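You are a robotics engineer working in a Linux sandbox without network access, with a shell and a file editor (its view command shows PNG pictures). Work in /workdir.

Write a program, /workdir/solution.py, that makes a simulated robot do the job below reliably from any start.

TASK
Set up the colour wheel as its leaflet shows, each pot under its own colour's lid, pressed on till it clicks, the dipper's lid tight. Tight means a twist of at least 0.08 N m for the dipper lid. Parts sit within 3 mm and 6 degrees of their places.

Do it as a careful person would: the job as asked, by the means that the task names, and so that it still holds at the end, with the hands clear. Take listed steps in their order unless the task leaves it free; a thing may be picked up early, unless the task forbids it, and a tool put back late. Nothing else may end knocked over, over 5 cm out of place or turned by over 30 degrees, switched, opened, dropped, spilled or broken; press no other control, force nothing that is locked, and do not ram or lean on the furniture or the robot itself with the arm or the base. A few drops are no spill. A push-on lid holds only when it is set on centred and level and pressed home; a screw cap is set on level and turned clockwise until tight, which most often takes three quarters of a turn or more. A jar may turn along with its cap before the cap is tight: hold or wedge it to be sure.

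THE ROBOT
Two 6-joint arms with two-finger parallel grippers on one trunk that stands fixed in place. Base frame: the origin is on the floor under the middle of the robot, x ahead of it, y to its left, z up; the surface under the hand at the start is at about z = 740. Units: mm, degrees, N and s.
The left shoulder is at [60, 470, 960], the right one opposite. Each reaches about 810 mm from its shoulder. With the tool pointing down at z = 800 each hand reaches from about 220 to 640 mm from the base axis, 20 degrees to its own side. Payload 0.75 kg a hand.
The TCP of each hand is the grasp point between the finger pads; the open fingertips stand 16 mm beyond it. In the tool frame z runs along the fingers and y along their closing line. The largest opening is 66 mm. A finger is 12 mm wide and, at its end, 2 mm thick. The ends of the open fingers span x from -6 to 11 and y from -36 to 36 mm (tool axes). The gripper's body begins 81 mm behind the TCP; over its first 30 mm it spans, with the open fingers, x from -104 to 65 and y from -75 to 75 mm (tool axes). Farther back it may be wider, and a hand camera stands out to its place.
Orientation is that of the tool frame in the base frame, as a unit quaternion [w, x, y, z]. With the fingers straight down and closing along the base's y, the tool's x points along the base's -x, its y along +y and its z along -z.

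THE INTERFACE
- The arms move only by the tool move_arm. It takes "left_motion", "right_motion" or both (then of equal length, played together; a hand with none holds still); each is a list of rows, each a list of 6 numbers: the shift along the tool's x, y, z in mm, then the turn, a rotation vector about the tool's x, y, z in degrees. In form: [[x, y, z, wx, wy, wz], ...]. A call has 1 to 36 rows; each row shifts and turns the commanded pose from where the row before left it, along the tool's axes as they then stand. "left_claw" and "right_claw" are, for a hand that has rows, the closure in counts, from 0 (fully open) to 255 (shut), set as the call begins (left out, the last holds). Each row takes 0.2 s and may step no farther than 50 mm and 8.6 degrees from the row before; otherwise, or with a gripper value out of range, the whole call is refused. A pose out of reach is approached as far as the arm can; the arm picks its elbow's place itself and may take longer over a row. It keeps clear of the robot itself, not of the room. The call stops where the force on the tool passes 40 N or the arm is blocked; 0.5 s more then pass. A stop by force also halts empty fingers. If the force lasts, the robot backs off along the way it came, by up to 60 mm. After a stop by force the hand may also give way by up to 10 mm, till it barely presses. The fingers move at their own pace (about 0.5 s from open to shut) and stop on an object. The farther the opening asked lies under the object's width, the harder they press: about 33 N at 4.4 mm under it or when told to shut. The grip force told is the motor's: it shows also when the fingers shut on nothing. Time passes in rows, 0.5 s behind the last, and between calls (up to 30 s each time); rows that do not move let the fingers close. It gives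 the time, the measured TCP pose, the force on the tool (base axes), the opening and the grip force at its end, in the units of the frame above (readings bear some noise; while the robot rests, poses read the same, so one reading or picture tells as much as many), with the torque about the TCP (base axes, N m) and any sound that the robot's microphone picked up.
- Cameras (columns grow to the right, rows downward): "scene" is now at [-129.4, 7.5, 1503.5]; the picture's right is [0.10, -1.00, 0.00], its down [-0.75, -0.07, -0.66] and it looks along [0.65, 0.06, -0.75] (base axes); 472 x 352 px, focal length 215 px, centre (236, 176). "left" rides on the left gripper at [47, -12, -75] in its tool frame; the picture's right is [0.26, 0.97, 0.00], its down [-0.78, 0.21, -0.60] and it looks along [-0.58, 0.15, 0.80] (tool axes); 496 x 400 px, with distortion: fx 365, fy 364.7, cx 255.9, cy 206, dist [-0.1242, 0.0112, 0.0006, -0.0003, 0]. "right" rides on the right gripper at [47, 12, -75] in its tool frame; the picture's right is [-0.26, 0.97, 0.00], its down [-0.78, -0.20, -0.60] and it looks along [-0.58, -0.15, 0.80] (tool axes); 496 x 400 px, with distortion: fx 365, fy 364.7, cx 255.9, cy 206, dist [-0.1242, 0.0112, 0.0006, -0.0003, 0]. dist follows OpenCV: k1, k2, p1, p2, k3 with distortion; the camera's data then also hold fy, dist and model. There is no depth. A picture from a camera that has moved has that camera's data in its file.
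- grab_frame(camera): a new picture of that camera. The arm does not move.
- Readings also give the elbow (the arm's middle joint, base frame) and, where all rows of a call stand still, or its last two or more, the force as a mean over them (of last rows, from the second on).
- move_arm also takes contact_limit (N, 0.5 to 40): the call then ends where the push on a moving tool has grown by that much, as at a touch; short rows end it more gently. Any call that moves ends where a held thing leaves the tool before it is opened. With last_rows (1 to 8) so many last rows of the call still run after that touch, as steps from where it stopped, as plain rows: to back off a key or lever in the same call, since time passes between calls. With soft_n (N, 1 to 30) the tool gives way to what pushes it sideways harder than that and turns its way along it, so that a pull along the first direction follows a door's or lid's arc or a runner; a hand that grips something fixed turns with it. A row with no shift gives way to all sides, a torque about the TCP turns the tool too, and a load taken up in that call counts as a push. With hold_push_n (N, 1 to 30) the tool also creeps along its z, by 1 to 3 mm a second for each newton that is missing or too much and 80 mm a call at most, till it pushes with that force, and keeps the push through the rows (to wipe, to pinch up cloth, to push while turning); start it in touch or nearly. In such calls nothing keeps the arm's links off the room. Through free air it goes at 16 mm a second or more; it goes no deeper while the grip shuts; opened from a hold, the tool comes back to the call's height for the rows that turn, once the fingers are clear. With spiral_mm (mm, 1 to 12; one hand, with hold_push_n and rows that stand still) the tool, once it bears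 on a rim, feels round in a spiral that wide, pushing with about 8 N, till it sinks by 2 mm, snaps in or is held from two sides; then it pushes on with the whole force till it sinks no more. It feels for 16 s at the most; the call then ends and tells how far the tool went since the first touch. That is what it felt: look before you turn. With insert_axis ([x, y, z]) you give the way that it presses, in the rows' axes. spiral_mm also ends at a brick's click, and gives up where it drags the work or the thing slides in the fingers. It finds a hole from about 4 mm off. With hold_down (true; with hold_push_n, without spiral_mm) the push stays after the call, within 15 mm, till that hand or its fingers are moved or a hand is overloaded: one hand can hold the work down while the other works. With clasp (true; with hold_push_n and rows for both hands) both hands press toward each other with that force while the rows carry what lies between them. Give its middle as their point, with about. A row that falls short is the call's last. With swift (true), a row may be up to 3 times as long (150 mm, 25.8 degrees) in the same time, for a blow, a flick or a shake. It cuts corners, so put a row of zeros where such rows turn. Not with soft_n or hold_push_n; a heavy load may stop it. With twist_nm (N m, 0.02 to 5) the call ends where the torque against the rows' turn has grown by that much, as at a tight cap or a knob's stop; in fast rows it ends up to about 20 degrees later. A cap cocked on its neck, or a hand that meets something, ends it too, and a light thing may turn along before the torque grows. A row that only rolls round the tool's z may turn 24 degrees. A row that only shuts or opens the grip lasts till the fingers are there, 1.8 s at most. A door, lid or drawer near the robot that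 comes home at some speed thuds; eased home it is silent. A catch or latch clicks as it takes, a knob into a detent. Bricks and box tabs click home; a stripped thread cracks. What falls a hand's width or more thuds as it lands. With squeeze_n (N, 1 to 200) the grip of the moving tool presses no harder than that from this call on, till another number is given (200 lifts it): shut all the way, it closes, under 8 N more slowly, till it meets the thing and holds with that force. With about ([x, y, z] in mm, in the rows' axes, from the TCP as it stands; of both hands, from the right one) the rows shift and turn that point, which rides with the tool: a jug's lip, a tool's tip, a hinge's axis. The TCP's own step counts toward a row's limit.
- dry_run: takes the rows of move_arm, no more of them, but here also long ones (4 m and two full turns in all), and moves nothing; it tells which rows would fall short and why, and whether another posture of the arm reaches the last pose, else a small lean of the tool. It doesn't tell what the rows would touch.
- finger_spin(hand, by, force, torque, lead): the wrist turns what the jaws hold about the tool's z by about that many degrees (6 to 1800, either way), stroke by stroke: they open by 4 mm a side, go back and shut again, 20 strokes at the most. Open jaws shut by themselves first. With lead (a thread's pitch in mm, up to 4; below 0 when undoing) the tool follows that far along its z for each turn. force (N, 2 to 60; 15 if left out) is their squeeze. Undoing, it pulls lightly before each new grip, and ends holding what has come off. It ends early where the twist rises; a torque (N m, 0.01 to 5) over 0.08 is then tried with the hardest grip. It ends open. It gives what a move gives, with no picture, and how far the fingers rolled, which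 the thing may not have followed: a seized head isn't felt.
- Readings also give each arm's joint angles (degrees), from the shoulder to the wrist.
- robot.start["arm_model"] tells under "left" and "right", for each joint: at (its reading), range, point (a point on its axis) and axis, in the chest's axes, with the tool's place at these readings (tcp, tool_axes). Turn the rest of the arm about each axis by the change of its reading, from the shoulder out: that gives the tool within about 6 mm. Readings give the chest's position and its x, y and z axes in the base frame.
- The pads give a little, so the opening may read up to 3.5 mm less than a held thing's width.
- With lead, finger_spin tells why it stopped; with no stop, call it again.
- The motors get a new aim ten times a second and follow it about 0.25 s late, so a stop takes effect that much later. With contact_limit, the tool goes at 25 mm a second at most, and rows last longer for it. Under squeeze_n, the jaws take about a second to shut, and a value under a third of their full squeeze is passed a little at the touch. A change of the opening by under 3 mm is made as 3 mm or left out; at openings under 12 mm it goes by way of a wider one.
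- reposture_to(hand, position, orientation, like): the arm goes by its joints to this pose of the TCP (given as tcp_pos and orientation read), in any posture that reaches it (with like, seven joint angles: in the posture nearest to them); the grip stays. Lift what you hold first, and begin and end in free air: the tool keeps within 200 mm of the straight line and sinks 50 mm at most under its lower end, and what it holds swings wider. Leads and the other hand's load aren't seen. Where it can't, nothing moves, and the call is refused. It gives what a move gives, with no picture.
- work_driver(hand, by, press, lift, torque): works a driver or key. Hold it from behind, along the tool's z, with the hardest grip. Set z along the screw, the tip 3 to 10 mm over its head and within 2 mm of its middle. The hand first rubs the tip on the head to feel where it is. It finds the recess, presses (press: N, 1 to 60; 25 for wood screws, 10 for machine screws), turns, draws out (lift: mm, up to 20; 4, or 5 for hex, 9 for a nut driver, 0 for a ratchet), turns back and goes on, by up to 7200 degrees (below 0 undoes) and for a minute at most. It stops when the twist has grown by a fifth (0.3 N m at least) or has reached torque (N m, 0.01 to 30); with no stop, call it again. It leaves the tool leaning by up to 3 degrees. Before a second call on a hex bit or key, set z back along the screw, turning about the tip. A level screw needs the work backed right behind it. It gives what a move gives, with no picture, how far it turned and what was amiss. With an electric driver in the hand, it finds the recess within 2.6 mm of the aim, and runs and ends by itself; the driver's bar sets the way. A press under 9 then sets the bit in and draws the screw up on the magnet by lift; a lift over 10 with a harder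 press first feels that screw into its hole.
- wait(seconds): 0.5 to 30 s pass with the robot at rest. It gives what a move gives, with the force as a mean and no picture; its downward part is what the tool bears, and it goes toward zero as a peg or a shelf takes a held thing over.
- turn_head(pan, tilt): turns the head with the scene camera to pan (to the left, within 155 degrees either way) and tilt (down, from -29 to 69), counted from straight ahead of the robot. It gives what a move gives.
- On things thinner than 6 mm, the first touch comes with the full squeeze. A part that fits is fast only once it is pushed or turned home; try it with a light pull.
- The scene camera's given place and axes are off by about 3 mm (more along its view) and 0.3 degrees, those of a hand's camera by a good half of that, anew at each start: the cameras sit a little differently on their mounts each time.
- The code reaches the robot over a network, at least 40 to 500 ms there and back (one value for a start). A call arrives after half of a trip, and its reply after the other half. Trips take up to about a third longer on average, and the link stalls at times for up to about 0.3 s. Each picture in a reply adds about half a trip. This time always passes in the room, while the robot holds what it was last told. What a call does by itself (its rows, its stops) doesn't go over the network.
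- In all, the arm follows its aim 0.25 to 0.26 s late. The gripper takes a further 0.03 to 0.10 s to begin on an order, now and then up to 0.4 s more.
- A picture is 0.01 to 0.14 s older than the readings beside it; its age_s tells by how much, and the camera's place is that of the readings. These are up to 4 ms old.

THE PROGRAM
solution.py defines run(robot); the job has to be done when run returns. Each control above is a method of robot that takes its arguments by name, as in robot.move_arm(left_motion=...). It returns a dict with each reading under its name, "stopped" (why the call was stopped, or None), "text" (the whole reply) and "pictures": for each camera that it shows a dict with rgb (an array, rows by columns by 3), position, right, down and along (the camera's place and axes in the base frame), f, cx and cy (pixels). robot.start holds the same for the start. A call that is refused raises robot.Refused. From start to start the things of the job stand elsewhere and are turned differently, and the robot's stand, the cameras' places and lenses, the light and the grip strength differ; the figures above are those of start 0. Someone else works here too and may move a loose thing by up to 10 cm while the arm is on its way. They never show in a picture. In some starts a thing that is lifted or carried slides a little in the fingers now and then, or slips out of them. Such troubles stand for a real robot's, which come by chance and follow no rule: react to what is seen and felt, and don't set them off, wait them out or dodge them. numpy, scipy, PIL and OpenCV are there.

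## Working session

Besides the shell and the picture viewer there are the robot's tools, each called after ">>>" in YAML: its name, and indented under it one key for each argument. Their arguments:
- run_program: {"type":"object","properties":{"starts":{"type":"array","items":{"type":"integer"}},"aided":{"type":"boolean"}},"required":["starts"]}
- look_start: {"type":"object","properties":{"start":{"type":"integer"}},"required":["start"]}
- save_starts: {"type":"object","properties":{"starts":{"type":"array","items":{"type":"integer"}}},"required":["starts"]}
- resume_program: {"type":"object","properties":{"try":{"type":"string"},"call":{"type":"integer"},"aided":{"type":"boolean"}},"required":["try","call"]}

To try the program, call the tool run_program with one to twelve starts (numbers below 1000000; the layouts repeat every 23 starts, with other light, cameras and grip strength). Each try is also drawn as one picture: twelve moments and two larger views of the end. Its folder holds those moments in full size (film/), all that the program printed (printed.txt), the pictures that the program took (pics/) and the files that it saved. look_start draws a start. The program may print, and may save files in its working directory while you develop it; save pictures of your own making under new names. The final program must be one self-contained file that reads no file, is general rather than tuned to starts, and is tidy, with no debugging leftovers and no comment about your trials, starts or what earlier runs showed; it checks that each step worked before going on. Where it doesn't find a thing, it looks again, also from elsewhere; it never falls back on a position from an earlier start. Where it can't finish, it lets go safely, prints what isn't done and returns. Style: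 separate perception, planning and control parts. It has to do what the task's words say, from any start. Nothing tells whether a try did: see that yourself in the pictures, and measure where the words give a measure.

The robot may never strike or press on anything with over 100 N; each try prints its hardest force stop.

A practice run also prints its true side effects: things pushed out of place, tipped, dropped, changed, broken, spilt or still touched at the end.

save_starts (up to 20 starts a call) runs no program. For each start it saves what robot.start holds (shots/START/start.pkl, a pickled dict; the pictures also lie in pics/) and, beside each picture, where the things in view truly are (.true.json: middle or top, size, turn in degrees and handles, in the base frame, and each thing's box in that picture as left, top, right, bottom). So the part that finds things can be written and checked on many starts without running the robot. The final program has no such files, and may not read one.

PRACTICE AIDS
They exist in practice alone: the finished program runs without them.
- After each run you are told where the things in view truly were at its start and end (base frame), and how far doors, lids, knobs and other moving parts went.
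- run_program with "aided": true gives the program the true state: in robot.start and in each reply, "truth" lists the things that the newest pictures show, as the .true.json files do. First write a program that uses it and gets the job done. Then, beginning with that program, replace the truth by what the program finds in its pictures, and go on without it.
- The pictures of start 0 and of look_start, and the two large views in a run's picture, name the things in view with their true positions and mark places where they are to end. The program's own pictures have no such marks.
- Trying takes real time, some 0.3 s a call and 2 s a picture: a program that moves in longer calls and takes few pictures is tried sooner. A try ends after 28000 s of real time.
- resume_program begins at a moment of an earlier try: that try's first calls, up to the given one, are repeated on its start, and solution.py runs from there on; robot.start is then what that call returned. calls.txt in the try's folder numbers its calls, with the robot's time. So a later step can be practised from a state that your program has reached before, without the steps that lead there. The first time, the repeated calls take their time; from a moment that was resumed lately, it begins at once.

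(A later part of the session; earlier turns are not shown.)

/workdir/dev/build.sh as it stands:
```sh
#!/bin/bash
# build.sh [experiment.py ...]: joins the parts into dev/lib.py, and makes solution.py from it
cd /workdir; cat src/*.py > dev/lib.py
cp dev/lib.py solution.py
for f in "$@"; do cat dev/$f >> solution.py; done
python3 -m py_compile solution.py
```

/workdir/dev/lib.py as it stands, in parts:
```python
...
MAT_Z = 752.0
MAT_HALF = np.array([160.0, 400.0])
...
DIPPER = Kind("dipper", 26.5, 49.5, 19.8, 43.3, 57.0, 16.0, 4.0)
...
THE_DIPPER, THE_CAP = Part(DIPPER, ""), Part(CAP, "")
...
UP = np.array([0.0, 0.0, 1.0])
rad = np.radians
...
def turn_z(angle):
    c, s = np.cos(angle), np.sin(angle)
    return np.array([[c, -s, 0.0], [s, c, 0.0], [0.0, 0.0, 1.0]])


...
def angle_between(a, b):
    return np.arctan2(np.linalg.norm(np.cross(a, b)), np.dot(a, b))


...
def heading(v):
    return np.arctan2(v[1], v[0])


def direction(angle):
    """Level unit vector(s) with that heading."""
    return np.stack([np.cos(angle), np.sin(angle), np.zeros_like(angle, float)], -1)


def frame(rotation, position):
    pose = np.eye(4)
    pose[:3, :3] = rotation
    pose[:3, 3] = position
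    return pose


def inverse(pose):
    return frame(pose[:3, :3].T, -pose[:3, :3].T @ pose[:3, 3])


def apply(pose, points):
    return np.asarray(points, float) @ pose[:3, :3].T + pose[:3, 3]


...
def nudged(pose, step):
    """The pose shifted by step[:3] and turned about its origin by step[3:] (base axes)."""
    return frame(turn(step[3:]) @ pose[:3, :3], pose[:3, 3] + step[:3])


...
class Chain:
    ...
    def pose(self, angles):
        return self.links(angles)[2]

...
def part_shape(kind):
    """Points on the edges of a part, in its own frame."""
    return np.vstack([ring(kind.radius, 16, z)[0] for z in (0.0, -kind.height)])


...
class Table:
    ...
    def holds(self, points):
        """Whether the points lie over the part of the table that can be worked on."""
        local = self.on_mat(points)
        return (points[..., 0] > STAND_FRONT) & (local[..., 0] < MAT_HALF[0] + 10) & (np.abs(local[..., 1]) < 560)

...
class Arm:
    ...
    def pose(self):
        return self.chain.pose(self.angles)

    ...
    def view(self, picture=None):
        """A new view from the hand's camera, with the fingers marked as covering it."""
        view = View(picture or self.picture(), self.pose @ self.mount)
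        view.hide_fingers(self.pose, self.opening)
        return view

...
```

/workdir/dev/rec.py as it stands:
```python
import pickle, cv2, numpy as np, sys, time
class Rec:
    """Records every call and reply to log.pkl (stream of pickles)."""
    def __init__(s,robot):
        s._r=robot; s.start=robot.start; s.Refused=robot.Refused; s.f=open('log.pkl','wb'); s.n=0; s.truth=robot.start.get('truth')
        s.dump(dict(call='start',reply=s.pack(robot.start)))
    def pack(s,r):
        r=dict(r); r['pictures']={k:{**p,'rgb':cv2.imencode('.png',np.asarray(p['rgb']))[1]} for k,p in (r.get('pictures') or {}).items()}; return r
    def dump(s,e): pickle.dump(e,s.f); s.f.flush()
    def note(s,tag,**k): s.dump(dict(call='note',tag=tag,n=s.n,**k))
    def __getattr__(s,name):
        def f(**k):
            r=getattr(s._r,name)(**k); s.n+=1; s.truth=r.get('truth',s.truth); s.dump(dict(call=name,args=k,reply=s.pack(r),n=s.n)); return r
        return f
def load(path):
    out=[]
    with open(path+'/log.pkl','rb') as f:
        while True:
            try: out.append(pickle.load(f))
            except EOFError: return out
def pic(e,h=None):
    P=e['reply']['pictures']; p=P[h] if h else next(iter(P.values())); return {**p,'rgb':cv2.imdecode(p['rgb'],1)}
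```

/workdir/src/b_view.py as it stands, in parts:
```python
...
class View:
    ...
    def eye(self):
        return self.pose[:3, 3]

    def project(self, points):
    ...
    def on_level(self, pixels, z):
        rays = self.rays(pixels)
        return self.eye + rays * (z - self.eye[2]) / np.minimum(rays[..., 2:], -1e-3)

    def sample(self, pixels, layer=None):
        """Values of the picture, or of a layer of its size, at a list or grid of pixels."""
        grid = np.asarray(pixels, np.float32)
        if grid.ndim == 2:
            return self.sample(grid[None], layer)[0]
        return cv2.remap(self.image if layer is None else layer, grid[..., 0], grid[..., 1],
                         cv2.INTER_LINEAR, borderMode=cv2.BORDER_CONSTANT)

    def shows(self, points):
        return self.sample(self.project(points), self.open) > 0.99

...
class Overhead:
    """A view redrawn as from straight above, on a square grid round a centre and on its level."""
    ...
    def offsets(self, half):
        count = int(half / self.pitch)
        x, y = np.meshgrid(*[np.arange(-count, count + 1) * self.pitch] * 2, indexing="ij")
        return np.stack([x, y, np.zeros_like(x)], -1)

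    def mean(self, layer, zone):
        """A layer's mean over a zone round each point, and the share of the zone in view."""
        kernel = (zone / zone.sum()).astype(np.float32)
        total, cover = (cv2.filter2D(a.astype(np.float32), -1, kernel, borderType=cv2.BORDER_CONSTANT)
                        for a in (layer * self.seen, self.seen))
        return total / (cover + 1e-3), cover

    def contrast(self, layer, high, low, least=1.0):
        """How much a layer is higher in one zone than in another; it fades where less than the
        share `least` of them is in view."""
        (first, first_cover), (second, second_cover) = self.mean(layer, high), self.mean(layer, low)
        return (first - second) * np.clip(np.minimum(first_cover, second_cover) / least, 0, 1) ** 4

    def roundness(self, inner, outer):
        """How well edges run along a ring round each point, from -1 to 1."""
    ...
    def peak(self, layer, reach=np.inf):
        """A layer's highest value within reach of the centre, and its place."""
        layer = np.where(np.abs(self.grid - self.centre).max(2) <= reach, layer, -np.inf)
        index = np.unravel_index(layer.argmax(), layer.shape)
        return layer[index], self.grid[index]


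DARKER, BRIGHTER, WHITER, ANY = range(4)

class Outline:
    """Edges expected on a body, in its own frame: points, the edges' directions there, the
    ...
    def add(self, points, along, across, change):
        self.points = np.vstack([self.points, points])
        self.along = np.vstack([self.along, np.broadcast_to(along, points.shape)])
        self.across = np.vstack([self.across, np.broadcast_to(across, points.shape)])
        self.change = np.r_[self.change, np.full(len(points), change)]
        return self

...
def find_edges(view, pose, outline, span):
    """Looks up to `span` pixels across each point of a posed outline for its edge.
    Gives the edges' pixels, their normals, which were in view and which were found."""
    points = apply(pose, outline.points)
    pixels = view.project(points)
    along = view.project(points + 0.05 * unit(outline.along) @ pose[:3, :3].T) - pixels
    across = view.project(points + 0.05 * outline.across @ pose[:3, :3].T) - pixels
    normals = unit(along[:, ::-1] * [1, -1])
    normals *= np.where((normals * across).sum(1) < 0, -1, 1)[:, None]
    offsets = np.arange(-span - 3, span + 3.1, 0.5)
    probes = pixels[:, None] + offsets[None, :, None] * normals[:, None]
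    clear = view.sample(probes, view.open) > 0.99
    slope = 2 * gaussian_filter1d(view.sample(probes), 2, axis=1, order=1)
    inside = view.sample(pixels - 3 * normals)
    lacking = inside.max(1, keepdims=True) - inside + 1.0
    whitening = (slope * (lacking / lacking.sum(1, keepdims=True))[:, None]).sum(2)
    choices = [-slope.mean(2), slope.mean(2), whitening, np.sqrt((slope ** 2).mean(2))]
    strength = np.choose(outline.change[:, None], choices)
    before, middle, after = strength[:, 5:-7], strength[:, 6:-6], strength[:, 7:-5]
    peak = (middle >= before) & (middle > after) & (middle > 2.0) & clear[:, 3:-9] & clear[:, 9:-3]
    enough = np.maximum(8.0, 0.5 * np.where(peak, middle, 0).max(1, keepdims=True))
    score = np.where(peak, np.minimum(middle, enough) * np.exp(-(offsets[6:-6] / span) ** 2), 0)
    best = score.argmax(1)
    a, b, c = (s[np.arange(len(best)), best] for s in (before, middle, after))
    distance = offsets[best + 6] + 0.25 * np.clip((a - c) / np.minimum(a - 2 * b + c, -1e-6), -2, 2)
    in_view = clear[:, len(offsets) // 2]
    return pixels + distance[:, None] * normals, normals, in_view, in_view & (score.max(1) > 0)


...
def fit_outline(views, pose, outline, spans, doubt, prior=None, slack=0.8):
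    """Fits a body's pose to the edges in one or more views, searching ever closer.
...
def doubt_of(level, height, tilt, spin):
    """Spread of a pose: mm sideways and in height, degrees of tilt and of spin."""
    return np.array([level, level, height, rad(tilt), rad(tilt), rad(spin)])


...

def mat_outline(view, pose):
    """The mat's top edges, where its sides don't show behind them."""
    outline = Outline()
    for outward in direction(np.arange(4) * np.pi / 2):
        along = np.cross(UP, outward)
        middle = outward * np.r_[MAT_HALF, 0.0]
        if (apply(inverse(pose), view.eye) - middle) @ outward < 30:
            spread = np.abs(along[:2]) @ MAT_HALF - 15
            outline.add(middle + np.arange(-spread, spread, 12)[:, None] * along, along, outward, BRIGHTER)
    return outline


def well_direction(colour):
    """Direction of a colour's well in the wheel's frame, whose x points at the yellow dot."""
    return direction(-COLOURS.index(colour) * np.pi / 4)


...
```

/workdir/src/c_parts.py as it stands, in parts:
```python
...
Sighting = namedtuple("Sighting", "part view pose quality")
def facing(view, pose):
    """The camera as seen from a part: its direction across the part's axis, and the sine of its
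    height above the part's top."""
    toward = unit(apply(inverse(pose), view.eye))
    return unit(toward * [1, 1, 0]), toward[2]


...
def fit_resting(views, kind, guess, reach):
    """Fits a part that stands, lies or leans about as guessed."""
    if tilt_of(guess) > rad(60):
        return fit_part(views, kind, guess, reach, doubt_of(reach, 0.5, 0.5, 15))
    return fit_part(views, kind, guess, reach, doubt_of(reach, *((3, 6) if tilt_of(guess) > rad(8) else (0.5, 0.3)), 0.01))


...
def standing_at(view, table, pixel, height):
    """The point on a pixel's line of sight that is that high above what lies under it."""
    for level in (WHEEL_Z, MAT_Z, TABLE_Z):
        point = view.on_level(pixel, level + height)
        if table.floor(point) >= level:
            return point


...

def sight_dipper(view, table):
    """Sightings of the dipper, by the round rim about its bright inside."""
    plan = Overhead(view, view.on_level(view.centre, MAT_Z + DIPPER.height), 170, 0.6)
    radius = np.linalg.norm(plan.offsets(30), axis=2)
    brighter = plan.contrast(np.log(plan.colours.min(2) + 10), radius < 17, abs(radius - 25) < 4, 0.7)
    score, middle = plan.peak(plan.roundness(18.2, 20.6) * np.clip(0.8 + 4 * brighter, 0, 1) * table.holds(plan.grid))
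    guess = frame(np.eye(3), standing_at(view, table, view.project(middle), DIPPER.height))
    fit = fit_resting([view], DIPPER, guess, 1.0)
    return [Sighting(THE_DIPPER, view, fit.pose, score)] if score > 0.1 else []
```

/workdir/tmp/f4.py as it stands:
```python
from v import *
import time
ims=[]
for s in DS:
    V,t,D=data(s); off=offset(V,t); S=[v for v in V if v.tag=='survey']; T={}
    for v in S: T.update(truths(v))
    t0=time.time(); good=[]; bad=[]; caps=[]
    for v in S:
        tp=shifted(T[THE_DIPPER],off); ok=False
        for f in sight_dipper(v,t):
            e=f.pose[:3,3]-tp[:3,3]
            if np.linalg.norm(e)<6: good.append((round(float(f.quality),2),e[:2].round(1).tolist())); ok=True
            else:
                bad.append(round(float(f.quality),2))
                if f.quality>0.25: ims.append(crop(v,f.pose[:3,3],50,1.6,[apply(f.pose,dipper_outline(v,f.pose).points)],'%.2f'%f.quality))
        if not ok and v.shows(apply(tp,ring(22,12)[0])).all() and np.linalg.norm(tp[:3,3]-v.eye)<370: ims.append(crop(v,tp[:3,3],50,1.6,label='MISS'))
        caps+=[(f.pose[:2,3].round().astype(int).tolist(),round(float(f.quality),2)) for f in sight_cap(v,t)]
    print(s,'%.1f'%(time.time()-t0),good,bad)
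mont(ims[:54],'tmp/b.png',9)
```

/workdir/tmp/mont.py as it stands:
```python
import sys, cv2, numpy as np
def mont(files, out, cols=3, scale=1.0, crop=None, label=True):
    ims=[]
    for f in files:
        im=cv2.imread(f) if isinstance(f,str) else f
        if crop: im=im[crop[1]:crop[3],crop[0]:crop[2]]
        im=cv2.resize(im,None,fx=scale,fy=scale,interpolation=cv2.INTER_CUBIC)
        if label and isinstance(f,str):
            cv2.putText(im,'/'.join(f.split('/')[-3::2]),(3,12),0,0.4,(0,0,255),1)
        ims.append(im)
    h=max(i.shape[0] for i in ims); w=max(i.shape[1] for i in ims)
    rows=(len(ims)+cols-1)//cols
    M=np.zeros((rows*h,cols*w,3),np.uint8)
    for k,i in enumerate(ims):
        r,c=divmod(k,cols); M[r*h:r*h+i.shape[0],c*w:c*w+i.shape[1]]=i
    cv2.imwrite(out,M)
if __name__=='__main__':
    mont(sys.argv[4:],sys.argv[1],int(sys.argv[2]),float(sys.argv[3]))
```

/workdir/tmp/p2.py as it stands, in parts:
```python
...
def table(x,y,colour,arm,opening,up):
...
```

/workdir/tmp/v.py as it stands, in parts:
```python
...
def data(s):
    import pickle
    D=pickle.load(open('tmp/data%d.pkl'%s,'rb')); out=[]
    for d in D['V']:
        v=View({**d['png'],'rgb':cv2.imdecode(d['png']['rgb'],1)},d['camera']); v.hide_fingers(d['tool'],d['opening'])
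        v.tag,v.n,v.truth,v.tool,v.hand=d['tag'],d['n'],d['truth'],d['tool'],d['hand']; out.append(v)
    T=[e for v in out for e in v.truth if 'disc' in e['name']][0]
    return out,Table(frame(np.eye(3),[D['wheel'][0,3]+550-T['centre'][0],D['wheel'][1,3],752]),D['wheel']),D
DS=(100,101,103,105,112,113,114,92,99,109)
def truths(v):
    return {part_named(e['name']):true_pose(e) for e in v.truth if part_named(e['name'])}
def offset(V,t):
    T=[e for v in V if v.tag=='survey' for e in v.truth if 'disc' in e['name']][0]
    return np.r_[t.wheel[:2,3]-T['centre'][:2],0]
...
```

View /workdir/tmp/b.png

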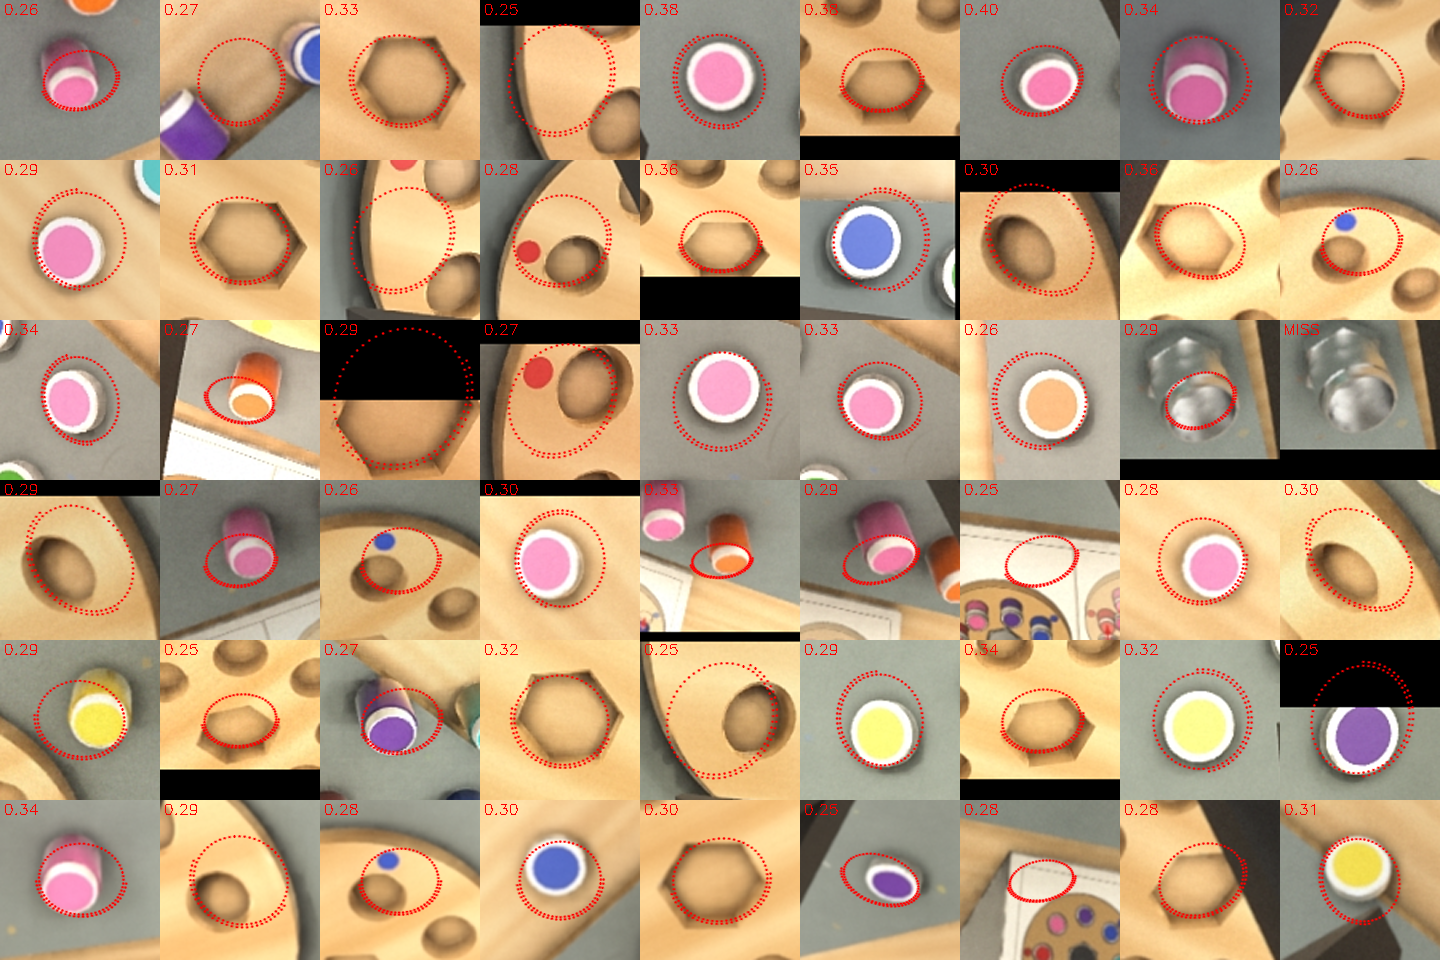

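```bash
cd /workdir && python3 - <<'E'
p='src/c_parts.py'; s=open(p).read()
a=s.index('def sight_dipper')
s=s[:a]+'''def sight_dipper(view, table):
    """Sightings of the dipper, by the round rim about its bright, colourless inside."""
    plan = Overhead(view, view.on_level(view.centre, MAT_Z + DIPPER.height), 170, 0.6)
    radius = np.linalg.norm(plan.offsets(30), axis=2)
    brighter = plan.contrast(np.log(plan.colours.min(2) + 10), radius < 17, abs(radius - 25) < 4, 0.7)
    tinge = plan.mean(1 - plan.colours.min(2) / (plan.colours.max(2) + 1), radius < 10)[0]
    likely = np.clip(0.8 + 4 * brighter, 0, 1) * np.clip(2.8 - 10 * tinge, 0, 1) * table.holds(plan.grid)
    score, middle = plan.peak(plan.roundness(18.2, 20.6) * likely)
    if score < 0.42:
        return []
    guess = frame(np.eye(3), standing_at(view, table, view.project(middle), DIPPER.height))
    return [Sighting(THE_DIPPER, view, fit_resting([view], DIPPER, guess, 1.0).pose, score)]
'''
open(p,'w').write(s)
E
dev/build.sh;  python3 tmp/f4.py | cut -c1-150; cat > tmp/f5.py <<'E'
from v import *
def strength(view,pose,h,ap,signed,near_lim,ext):
    near,_=facing(view,pose); out=[]
    for n in direction(np.arange(6)*np.pi/3):
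        if n@near>near_lim:
            pts=ap*n+(h-DIPPER.height)*UP+np.linspace(-ext,ext,12)[:,None]*np.cross(UP,n)
            a,b=(np.log(view.sample(view.project(apply(pose,pts+k*n)))+10) for k in (-0.7,0.7))
            ok=view.shows(apply(pose,pts))
            d=(a-b).mean(1)
            out+=list((np.tanh(d*5) if signed else np.tanh(np.abs(d)*5))*ok)
    return np.sum(out)
R={}
for s in DS:
    V,t,D=data(s); off=offset(V,t); S=[v for v in V if v.tag=='survey']
    for v in S:
        for f in sight_dipper(v,t):
            ty=heading(truths(v)[THE_DIPPER][:3,0]); sl=np.degrees(angle_between(v.eye-f.pose[:3,3],UP))
            if not v.shows(apply(f.pose,part_shape(DIPPER))).all(): continue
            yaws=rad(np.arange(-30,30,0.5)); row=[]
            for cfg in [(2.5,23,1,0.1,12),(2.5,23,0,0.1,12),(0,23,1,0.1,12),(14.5,23,1,0.1,12),(14.5,23,0,0.1,12),(14.5,23,0,-.3,13),(5,23,1,0.1,13),(8,23,1,0.1,13)]:
                sc=[strength(v,frame(turn_z(ty+y),f.pose[:3,3]),*cfg) for y in yaws]
                e=np.degrees(yaws[gaussian_filter1d(sc,3,mode='wrap').argmax()]); row.append(e); R.setdefault(cfg,[]).append(e)
            print(s,round(sl),round(np.linalg.norm(v.eye-f.pose[:3,3])),np.array(row))
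for k,a in R.items(): print(k,np.percentile(np.abs(a),[50,80,100]))
E
python3 tmp/f5.py
```

```text
100 3.9 [(0.71, [2.4, -0.9]), (0.51, [2.2, -1.7]), (0.67, [1.7, -1.2])] []
101 3.9 [(0.71, [0.5, -0.4])] []
103 3.7 [(0.64, [-1.6, 1.2]), (0.7, [-2.1, -0.1])] []
105 3.9 [(0.73, [2.5, 0.6]), (0.59, [3.1, 0.8])] []
112 3.7 [(0.75, [2.2, -0.6]), (0.71, [2.9, -0.9])] []
113 3.9 [(0.73, [-2.0, -1.4]), (0.59, [-1.5, -1.2])] []
114 3.7 [(0.55, [-5.0, 1.2]), (0.49, [-3.2, 1.3])] [0.48]
92 3.9 [(0.65, [0.6, -0.7]), (0.7, [1.5, -1.0]), (0.59, [-0.4, -1.1])] []
99 3.9 [(0.69, [1.7, -0.0])] []
109 3.2 [(0.67, [1.3, -0.2]), (0.74, [1.2, -0.6])] []
100 35 299 [ -0.5  -0.5  -0.5   4.5   2.  -29.   -2.5  27.5]
100 34 240 [-0.5 -0.5  0.5  0.5  0.   0.5  0.5  2. ]
101 19 259 [ -6.    0.   -4.5  -1.   -2.  -10.   -6.   -8. ]
103 38 312 [  4.    3.5   9.   -2.   -1.5 -26.   -1.5 -29.5]
103 28 255 [ 1.5  1.5  1.  -0.5 25.   1.5  3.  22. ]
105 24 267 [-5.  -1.  -3.5  1.   1.  28.5 -5.  -2. ]
112 27 275 [ -3.   -2.5  -1.   -1.    0.  -23.5  -6.5  -9. ]
112 16 229 [-1.5  8.5 -1.   7.   7.5 -0.5 -1.  -1. ]
113 22 264 [ 0.   0.5  0.5  1.   0.5 -0.5 -0.5 -0.5]
114 42 330 [ 1.5  2.  -3.5  1.  -3.  -2.   4.  26. ]
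92 37 309 [ -2.   -1.5 -10.   -3.   -1.5  22.5   3.5  29.5]
92 22 254 [ 2.5 24.5  2.  -1.5  0.   0.5  4.   6.5]
99 19 259 [-3.  14.  -2.  14.5 -3.   0.  -4.  -5. ]
109 33 292 [ -4.5  -4.5  10.5  -7.  -22.5   1.   -5.5  -8. ]
109 22 243 [0.5 0.5 0.5 1.  1.  0.  0.  0. ]
(2.5, 23, 1, 0.1, 12) [2.  4.1 6. ]
(2.5, 23, 0, 0.1, 12) [ 1.5  5.3 24.5]
(0, 23, 1, 0.1, 12) [ 2.   5.4 10.5]
(14.5, 23, 1, 0.1, 12) [ 1.   5.  14.5]
(14.5, 23, 0, 0.1, 12) [ 1.5  3.9 25. ]
(14.5, 23, 0, -0.3, 13) [ 1.5 24.  29. ]
(5, 23, 1, 0.1, 13) [3.5 5.1 6.5]
(8, 23, 1, 0.1, 13) [ 8.  26.3 29.5]
```

```bash
cd /workdir && cat > tmp/f6.py <<'E'
from v import *
ims=[]
for s in DS:
    V,t,D=data(s); off=offset(V,t); S=[v for v in V if v.tag=='survey']
    out=[]
    for n in (3,6,15):
        g=nudged(t.mat,np.r_[np.random.uniform(-9,9,2),0,0,0,rad(1)])
        f=fit_outline(S[:n],g,mat_outline,(24,12,6,3),doubt_of(8,0.3,0.05,1.5),slack=1.5)
        out.append(((f.pose[:2,3]-t.mat[:2,3]).round(1),round(np.degrees(heading(f.pose[:3,0])),1),f.matched,f.in_view))
    print(s,*out)
    if s==100:
        for v in S[:6]:
            im=v.image[...,::-1].astype(np.uint8).copy()
            for p in v.project(apply(f.pose,mat_outline(v,f.pose).points)): cv2.circle(im,tuple(np.round(p).astype(int)),1,(0,0,255),-1)
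            ims.append(im)
mont(ims,'tmp/a.png',3)
E
python3 tmp/f6.py
```

```text
100 (array([3.8, 3.2]), np.float64(-0.2), 55, np.int64(100)) (array([6.6, 3.3]), np.float64(0.2), 101, np.int64(170)) (array([ 6.9, -3.4]), np.float64(-0.2), 255, np.int64(422))
101 (array([13.5,  5. ]), np.float64(1.1), 67, np.int64(113)) (array([15.8,  5. ]), np.float64(1.0), 122, np.int64(181)) (array([16.3, -4.3]), np.float64(1.0), 264, np.int64(464))
103 (array([3.8, 4. ]), np.float64(0.7), 43, np.int64(100)) (array([5.2, 3.6]), np.float64(0.9), 49, np.int64(167)) (array([ 4.3, -4.2]), np.float64(0.7), 166, np.int64(455))
105 (array([-8.7,  5.3]), np.float64(0.4), 55, np.int64(114)) (array([4.4, 5. ]), np.float64(-0.1), 73, np.int64(172)) (array([11.2,  5.1]), np.float64(0.5), 124, np.int64(445))
112 (array([4.5, 3.4]), np.float64(-0.1), 51, np.int64(95)) (array([6.6, 3.7]), np.float64(-0.2), 128, np.int64(172)) (array([6.2, 3.6]), np.float64(-0.3), 233, np.int64(434))
113 (array([10.5,  2.8]), np.float64(-0.2), 67, np.int64(119)) (array([13. ,  2.4]), np.float64(0.2), 60, np.int64(185)) (array([12.4,  2.5]), np.float64(-0.0), 214, np.int64(449))
114 (array([2.2, 4.5]), np.float64(0.6), 80, np.int64(87)) (array([3.7, 4.6]), np.float64(0.8), 150, np.int64(168)) (array([ 4., -4.]), np.float64(0.9), 255, np.int64(443))
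92 (array([4.3, 3.8]), np.float64(0.2), 59, np.int64(119)) (array([7.3, 3.7]), np.float64(0.3), 112, np.int64(186)) (array([4.8, 3.7]), np.float64(0.2), 184, np.int64(429))
99 (array([1.6, 4. ]), np.float64(0.5), 57, np.int64(117)) (array([8.8, 4.2]), np.float64(0.1), 107, np.int64(181)) (array([-0.6,  0.9]), np.float64(1.5), 82, np.int64(463))
109 (array([8.8, 4.1]), np.float64(0.3), 91, np.int64(121)) (array([8.3, 4.1]), np.float64(0.3), 119, np.int64(188)) (array([5.3, 3.9]), np.float64(-0.2), 231, np.int64(466))
```

View /workdir/tmp/a.png

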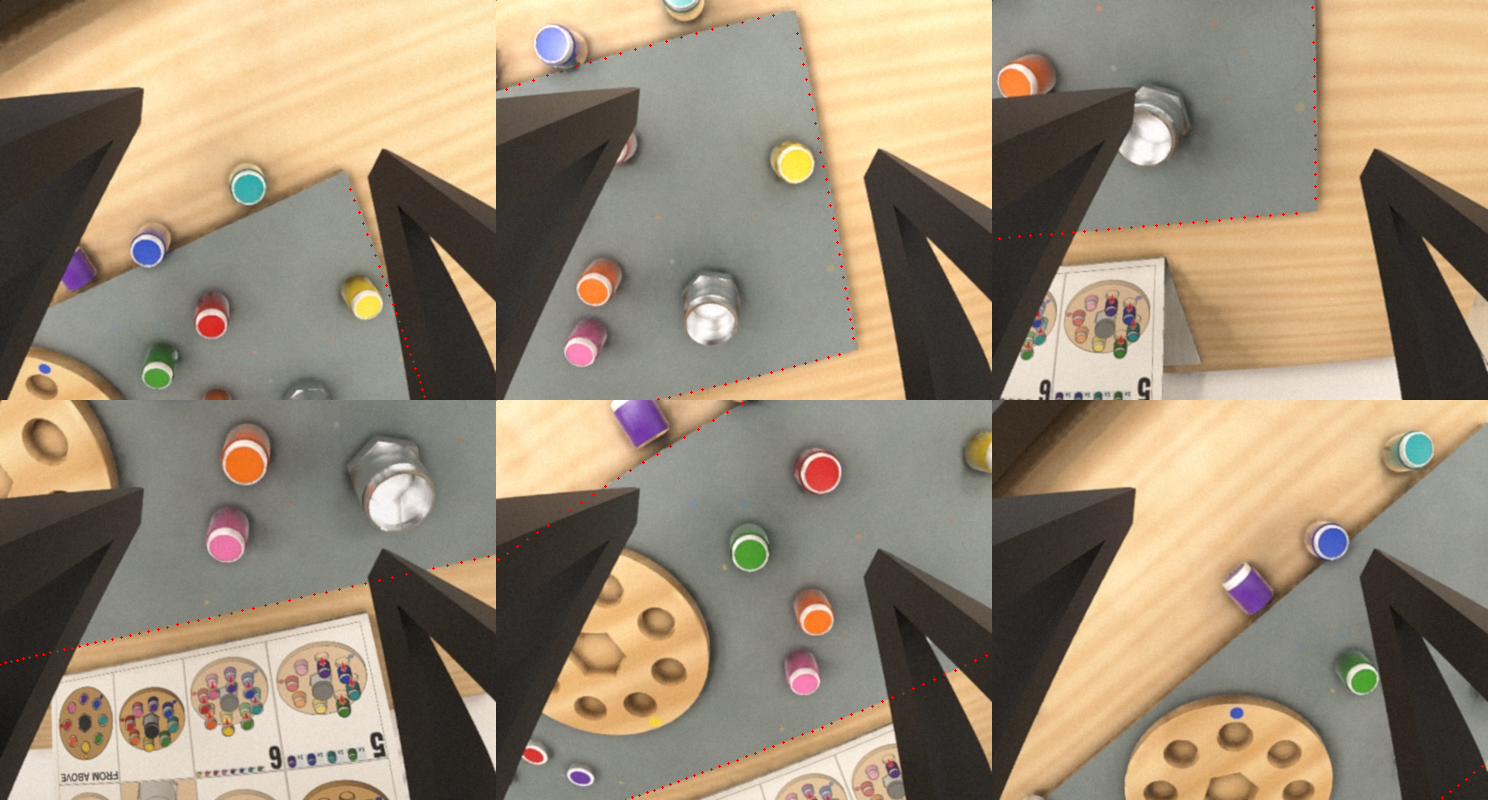

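```bash
cd /workdir && cat > tmp/f7.py <<'E'
from v import *
def tinge(c): return (c[...,0]-c[...,2])/(c.max(-1)+1)
for s in DS:
    V,t,D=data(s); off=offset(V,t); S=[v for v in V if v.tag=='survey']; row=[]
    for outward in direction(np.arange(4)*np.pi/2):
        along=np.cross(UP,outward); middle=outward*np.r_[MAT_HALF,0.]; spread=np.abs(along[:2])@MAT_HALF-25
        u=np.arange(-spread,spread,8); w=np.arange(-35,35,0.5); E=[]
        for v in S:
            P=apply(t.mat,middle+u[:,None,None]*along+w[None,:,None]*outward)
            px=v.project(P); ok=(v.sample(px,v.open)>0.99).all(1)&(np.linalg.norm(P[:,0]-v.eye,axis=1)<400)
            g=gaussian_filter1d(tinge(v.sample(px)),2,axis=1,order=1)
            side=(apply(inverse(t.mat),v.eye)-middle)@outward
            for k in np.flatnonzero(ok&(g.max(1)>0.015)): E.append((u[k],w[g[k].argmax()],side))
        E=np.array(E)
        for sel in (E[:,2]<0,E[:,2]>=0):
            e=E[sel]
            if len(e)>15:
                r=least_squares(lambda p:p[0]+p[1]*e[:,0]-e[:,1],[np.median(e[:,1]),0],loss='cauchy')
                row.append('%5.1f %5.1f°(%.1f)'%(r.x[0],np.degrees(r.x[1]),np.median(np.abs(r.fun))))
            else: row.append('      -      ')
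    print(s,t.wheel[:2,3]-off[:2],off[:2],' | '.join(row))
E
python3 tmp/f7.py; python3 - <<'E'
import json
for e in json.load(open('/workdir/shots/3/pics/000_scene.true.json'))['things']:
    if 'pot' not in e['name']: print(e)
E
```

```text
100 [510. -90.] [-1.13 -3.08]   5.8   0.3°(0.3) |       -       |  -1.3   0.4°(0.1) |       -       |       -       |  -5.2   0.3°(0.5) |  -1.2   0.3°(0.3) |       -      
101 [520. -36.] [-0.1   0.27]  15.2  -1.0°(0.3) |       -       |   0.3  -1.1°(0.2) |       -       |       -       | -15.2  -0.9°(0.2) |  -1.2  -0.9°(0.3) |       -      
103 [510. -40.] [6.99 5.83]   5.4  -0.3°(0.8) |       -       |  -0.8  -0.9°(0.4) |       -       |       -       |  -5.0  -0.5°(0.6) |   0.1  -0.5°(1.2) |       -      
105 [510. -40.] [ 8.46 -3.86]   6.0   0.4°(0.4) |       -       |   0.1   0.0°(0.1) |       -       |       -       |  -5.5   0.1°(0.6) |  -1.1   0.4°(0.2) |       -      
112 [ 510. -140.] [ 3.5  -3.09]   5.3   0.4°(0.2) |       -       |  -1.0   0.2°(0.2) |       -       |       -       |  -5.6   0.2°(0.7) |   0.5   0.3°(0.3) |       -      
113 [517.  40.] [3.78 2.61]  12.6   0.3°(0.4) |       -       |  -1.9   0.1°(0.1) |       -       |       -       | -12.3   0.3°(0.4) |   0.1   0.4°(0.1) |       -      
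114 [ 510. -140.] [3.96 5.75]   3.8  -1.0°(0.7) |       -       |   0.5  -0.9°(0.3) |       -       |       -       |  -5.2  -0.7°(0.5) |  -0.1  -0.5°(0.2) |       -      
92 [510.  60.] [-1.83 -0.21]   5.4   0.1°(0.3) |       -       |  -1.0  -0.1°(0.3) |       -       |       -       |  -5.5   0.1°(0.4) |  -0.7   0.2°(0.1) |       -      
99 [515. -40.] [ 2.46 -2.11]   8.8   0.0°(1.2) |       -       |  -0.6   0.1°(0.6) |       -       |       -       |  -9.6   0.2°(0.4) |   0.5   0.5°(0.4) |       -      
109 [510. -40.] [ 3.47 -0.34]   4.5   0.3°(0.5) |       -       |  -0.9  -0.2°(0.2) |       -       |       -       |  -5.1   0.0°(0.2) |  -0.1   0.0°(0.7) |       -      
{'name': 'colour wheel disc', 'centre': [510.0, -40.0, 760.0], 'size': [202.0, 202.0, 17.0], 'yaw': -90.0, 'tilt': 0, 'foot_top_z': [752.0, 769.0], 'box': [224, 192, 263, 223]}
{'name': 'water dipper', 'centre': [636.0, 190.0, 777.0], 'size': [46.0, 53.0, 49.0], 'yaw': 73.0, 'tilt': 0, 'foot_top_z': [752.0, 801.0]}
```

```bash
cd /workdir && python3 - <<'E'
p='src/b_view.py'; s=open(p).read()
a=s.index('def mat_outline'); b=s.index('def well_direction')
s=s[:a]+'''def mat_outline():
    outline = Outline()
    for outward in direction(np.arange(4) * np.pi / 2):
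        along = np.cross(UP, outward)
        spread = np.abs(along[:2]) @ MAT_HALF - 15
        outline.add(outward * np.r_[MAT_HALF, 0.0] + np.arange(-spread, spread, 12)[:, None] * along, along, outward, WARMER)
    return outline


'''+s[b:]
s=s.replace("DARKER, BRIGHTER, WHITER, ANY = range(4)","DARKER, BRIGHTER, WHITER, WARMER, ANY = range(5)")
s=s.replace("whitening, np.sqrt(","whitening, slope[..., 0] - slope[..., 2], np.sqrt(")
open(p,'w').write(s)
E
dev/build.sh; sed -i 's/g,mat_outline,/g,mat_outline(),/; s/mat_outline(v,f.pose)/mat_outline()/; s/for n in (3,6,15)/for n in (1,3,15)/' tmp/f6.py; python3 tmp/f6.py | sed 's/np.float64//g; s/np.int64//g; s/array//g'
```

```text
100 (([ 6.8, -1.1]), (-0.1), 28, (32)) (([ 6.4, -1. ]), (-0.2), 121, (125)) (([5.9, 0.3]), (-0.3), 546, (594))
101 (([-7.2, -0.4]), (1.0), 19, (43)) (([-8.2,  0.1]), (1.2), 55, (134)) (([15.7,  0.9]), (1.0), 628, (640))
103 (([8.2, 1.4]), (1.0), 28, (31)) (([ 8.2, -0.1]), (0.9), 112, (129)) (([5.2, 0.1]), (0.4), 467, (622))
105 (([ 7.3, -0.7]), (-0.1), 40, (41)) (([7.4, 0.1]), (-0.1), 129, (132)) (([6.4, 0.5]), (-0.2), 575, (622))
112 (([6.2, 3.6]), (-0.1), 26, (28)) (([ 6.3, -0.8]), (-0.2), 115, (120)) (([ 5.9, -0.8]), (-0.3), 544, (599))
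113 (([-10.2,  -1.5]), (0.1), 21, (35)) (([-5.2, -1.6]), (-0.1), 61, (133)) (([12.8, -1.3]), (-0.3), 564, (611))
114 (([ 4. , -1.2]), (0.5), 30, (31)) (([ 4., -0.]), (0.5), 88, (126)) (([5.3, 0. ]), (0.7), 493, (615))
92 (([ 7.7, -0.2]), (0.2), 30, (33)) (([ 7.2, -0.8]), (0.1), 127, (132)) (([6., 0.]), (-0.1), 525, (591))
99 (([ 8.6, -2.3]), (-0.3), 41, (41)) (([ 9. , -0.7]), (-0.2), 104, (132)) (([ 9.7, -0.8]), (-0.2), 534, (625))
109 (([ 7.6, -0.3]), (0.2), 38, (42)) (([ 7.7, -0.5]), (0.2), 132, (141)) (([ 5.4, -0.4]), (-0.1), 579, (644))
```

```bash
cd /workdir && ls runs; cat runs/013*/printed.txt | cut -c1-420 | head -30; tail -3 runs/013*/calls.txt | cut -c1-300; python3 - <<'E'
import sys; sys.path.insert(0,'dev')
from rec import load
import glob
L=load(glob.glob('runs/011*')[0])
for e in L:
    if 'reply' in e and 'heard' in e['reply']['text']: print(e['reply'].keys()); print(e['reply']['text'])
E
```

```text
003_start1
004_start0
005_start1
006_start10
006_start3
007_start0
008_start0
009_start0
010_start0
011_start0
012_start0
013_start0
014_start1
014_start10
014_start13
014_start20
014_start22
014_start7
014_start8
014_start9
015_start100
015_start101
015_start103
015_start105
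015_start109
015_start112
015_start113
015_start114
015_start92
015_start99
stroke 0 cap [-0.25  0.23  8.85] [0.01 0.   1.  ] 46 wheel [510.22  60.37 768.55] 0.3
  | 10:0.06 z-0.1 F[ 2 -1 12] | 20:0.05 z-0.3 F[ 3 -2 11] | 30:0.11 z-0.4 F[ 0  0 12] | 40:0.08 z-0.5 F[ 2 -2 11] | 50:0.06 z-0.5 F[ 0 -1 11] | 60:0.06 z-0.3 F[-4  4  5] | 70:0.02 z-0.4 F[-4  3  6] | 80:0.07 z-0.5 F[-5  3  6] 
stroke 1 cap [-0.27  0.11  8.05] [0.02 0.   1.  ] 46 wheel [510.08  60.31 768.46] 0.35
  | 10:0.05 z-0.8 F[0 0 9] | 20:0.06 z-0.8 F[ 2 -3 10] | 30:0.07 z-0.8 F[ 2 -2 10] | 40:0.04 z-1.0 F[ 0 -1 11] | 50:0.04 z-1.1 F[-5  4  5] | 60:0.07 z-1.1 F[-5  5  7] | 70:0.07 z-1.2 F[-6  5  5] | 80:0.08 z-1.5 F[-4  3  6] 
stroke 2 cap [0.46 0.11 7.55] [0.02 0.   1.  ] 43 wheel [510.47  60.12 768.52] 0.32
  | 10:0.06 z-0.3 F[ 2 -2 11] | 20:0.06 z-0.5 F[ 1 -2 12] | 30:0.07 z-0.7 F[ 1 -2 11] | 40:0.08 z-0.8 F[ 2 -1 11] | 50:0.04 z-0.8 F[-4  3  6] | 60:0.04 z-0.7 F[-6  3  6] | 70:0.07 z-0.9 F[-5  2  7] | 80:0.08 z-1.1 F[-6  4  7] 
stroke 3 cap [ 0.51 -0.37  6.89] [0.01 0.   1.  ] 43 wheel [510.47  59.58 768.53] 0.35
  | 10:0.04 z-0.7 F[ 4 -3 11] | 20:0.06 z-0.8 F[ 3 -3 10] | 30:0.04 z-0.8 F[ 2 -3 10] | 40:0.05 z-0.9 F[-1  0  8] | 50:0.05 z-0.8 F[-4  3  5] | 60:0.06 z-0.9 F[-4  2  5] | 70:0.02 z-1.1 F[-4  3  6] | 80:0.03 z-1.2 F[-5  3  6] 
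stroke 4 cap [ 0.04 -0.08  6.29] [0.02 0.   1.  ] 43 wheel [510.48  59.76 768.56] 0.37
  | 9:0.07 z-0.3 F[ 2 -2 11] | 20:0.03 z-0.4 F[ 1 -1 12] | 30:0.04 z-0.3 F[ 2 -2 11] | 40:0.04 z-0.4 F[ 1 -1 10] | 50:0.06 z-0.5 F[-2  2  6] | 60:0.06 z-0.5 F[-5  2  6] | 70:0.06 z-0.6 F[-4  2  6] | 80:0.06 z-0.7 F[-6  5  7] 
stroke 5 cap [0.42 0.06 5.71] [0.02 0.   1.  ] 44 wheel [510.77  59.77 768.56] 0.35
  | 9:0.12 z-2.1 F[ 3 -4 10] | 20:0.08 z-2.2 F[ 3 -3 10] | 30:0.06 z-2.1 F[ 1 -2 10] | 40:0.09 z-2.2 F[ 3 -3  9] | 50:0.05 z-2.2 F[-2  0  5] | 60:0.03 z-2.3 F[-1  2  6] | 70:0.05 z-2.4 F[-5  3  6] | 80:0.08 z-2.3 F[-5  3  6] 
stroke 6 cap [ 0.27 -0.15  5.19] [0.02 0.   1.  ] 45 wheel [510.66  59.91 768.64] 0.31
  | 10:0.07 z-0.5 F[ 4 -3 10] | 19:0.07 z-0.6 F[ 3 -1 10] | 30:0.05 z-0.7 F[ 2 -2 11] | 40:0.13 z-0.8 F[ 3 -3 10] | 50:0.15 z-0.8 F[-3  1  5] | 60:0.19 z-1.2 F[-5  4  7] | 69:0.65 z-1.9 F[-6  3  7] 
stroke 7 cap [ 0.27 -0.23  4.52] [0.02 0.   1.  ] 46 wheel [510.7   59.71 768.51] 0.29
[{'name': 'colour wheel disc', 'centre': [511.0, 59.0, 760.0], 'size': [202.0, 202.0, 17.0], 'yaw': -90.0, 'tilt': 0, 'foot_top_z': [752.0, 769.0]}, {'name': 'yellow paint pot', 'centre': [450.0, 260.0, 769.0], 'size': [30.0, 30.0, 34.0], 'yaw': -123.0, 'tilt': 0, 'foot_top_z': [752.0, 786.0]}, {'name': 'orange paint pot', 'centre': [628.0, 281.0, 769.0], 'size': [30.0, 30.0, 34.0], 'yaw': -147.0, 'tilt': 0, 'foot_to
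210 264.0 s move_arm
211 267.0 s move_arm
212 267.1 s grab_frame
dict_keys(['stopped', 'text', 't', 'left_tcp_pos', 'left_orientation', 'left_force', 'left_moment', 'left_gripper_width', 'left_gripper_force', 'left_joint angles', 'left_elbow', 'right_tcp_pos', 'right_orientation', 'right_force', 'right_moment', 'right_gripper_width', 'right_gripper_force', 'right_joint angles', 'right_elbow', "right joints allow a turn about the tool's z of", 'chest position', 'chest axes', 'head pan, tilt', 'heard', 'stops so far', 'truth', 'pictures'])
t: 185.4
left_tcp_pos: [286.1, 469.5, 950.8]
left_orientation: [0.005, -0.02, 1.0, -0.007]
left_force: [1.8, -0.8, -0.5]
left_moment: [0.02, 0.0, 0.01]
left_gripper_width: 41.4
left_gripper_force: 0.0
left_joint angles: [-0.6, -21.6, 0.0, 133.2, 0.9, 67.9, 1.4]
left_elbow: [5.0, 468.8, 1260.9]
right_tcp_pos: [441.4, 59.4, 805.6]
right_orientation: [0.15, -0.45, 0.877, 0.072]
right_force: [-0.6, 0.4, 14.9]
right_moment: [-0.13, 0.07, -0.04]
right_gripper_width: 31.5
right_gripper_force: 32.4
right_joint angles: [54.4, 61.8, 0.0, 38.8, -0.5, 60.4, 0.1]
right_elbow: [230.1, -232.0, 1049.0]
right joints allow a turn about the tool's z of: [170.0, -170.0]
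chest position: [-0.3, -0.0, 959.9]
chest axes: [[1.0, 0.0, 0.0003], [0.0, 1.0, 0.0001], [-0.0003, -0.0001, 1.0]]
head pan, tilt: [5.5, 49.0]
heard: snap
stops so far: 5, the hardest at 49 N
```

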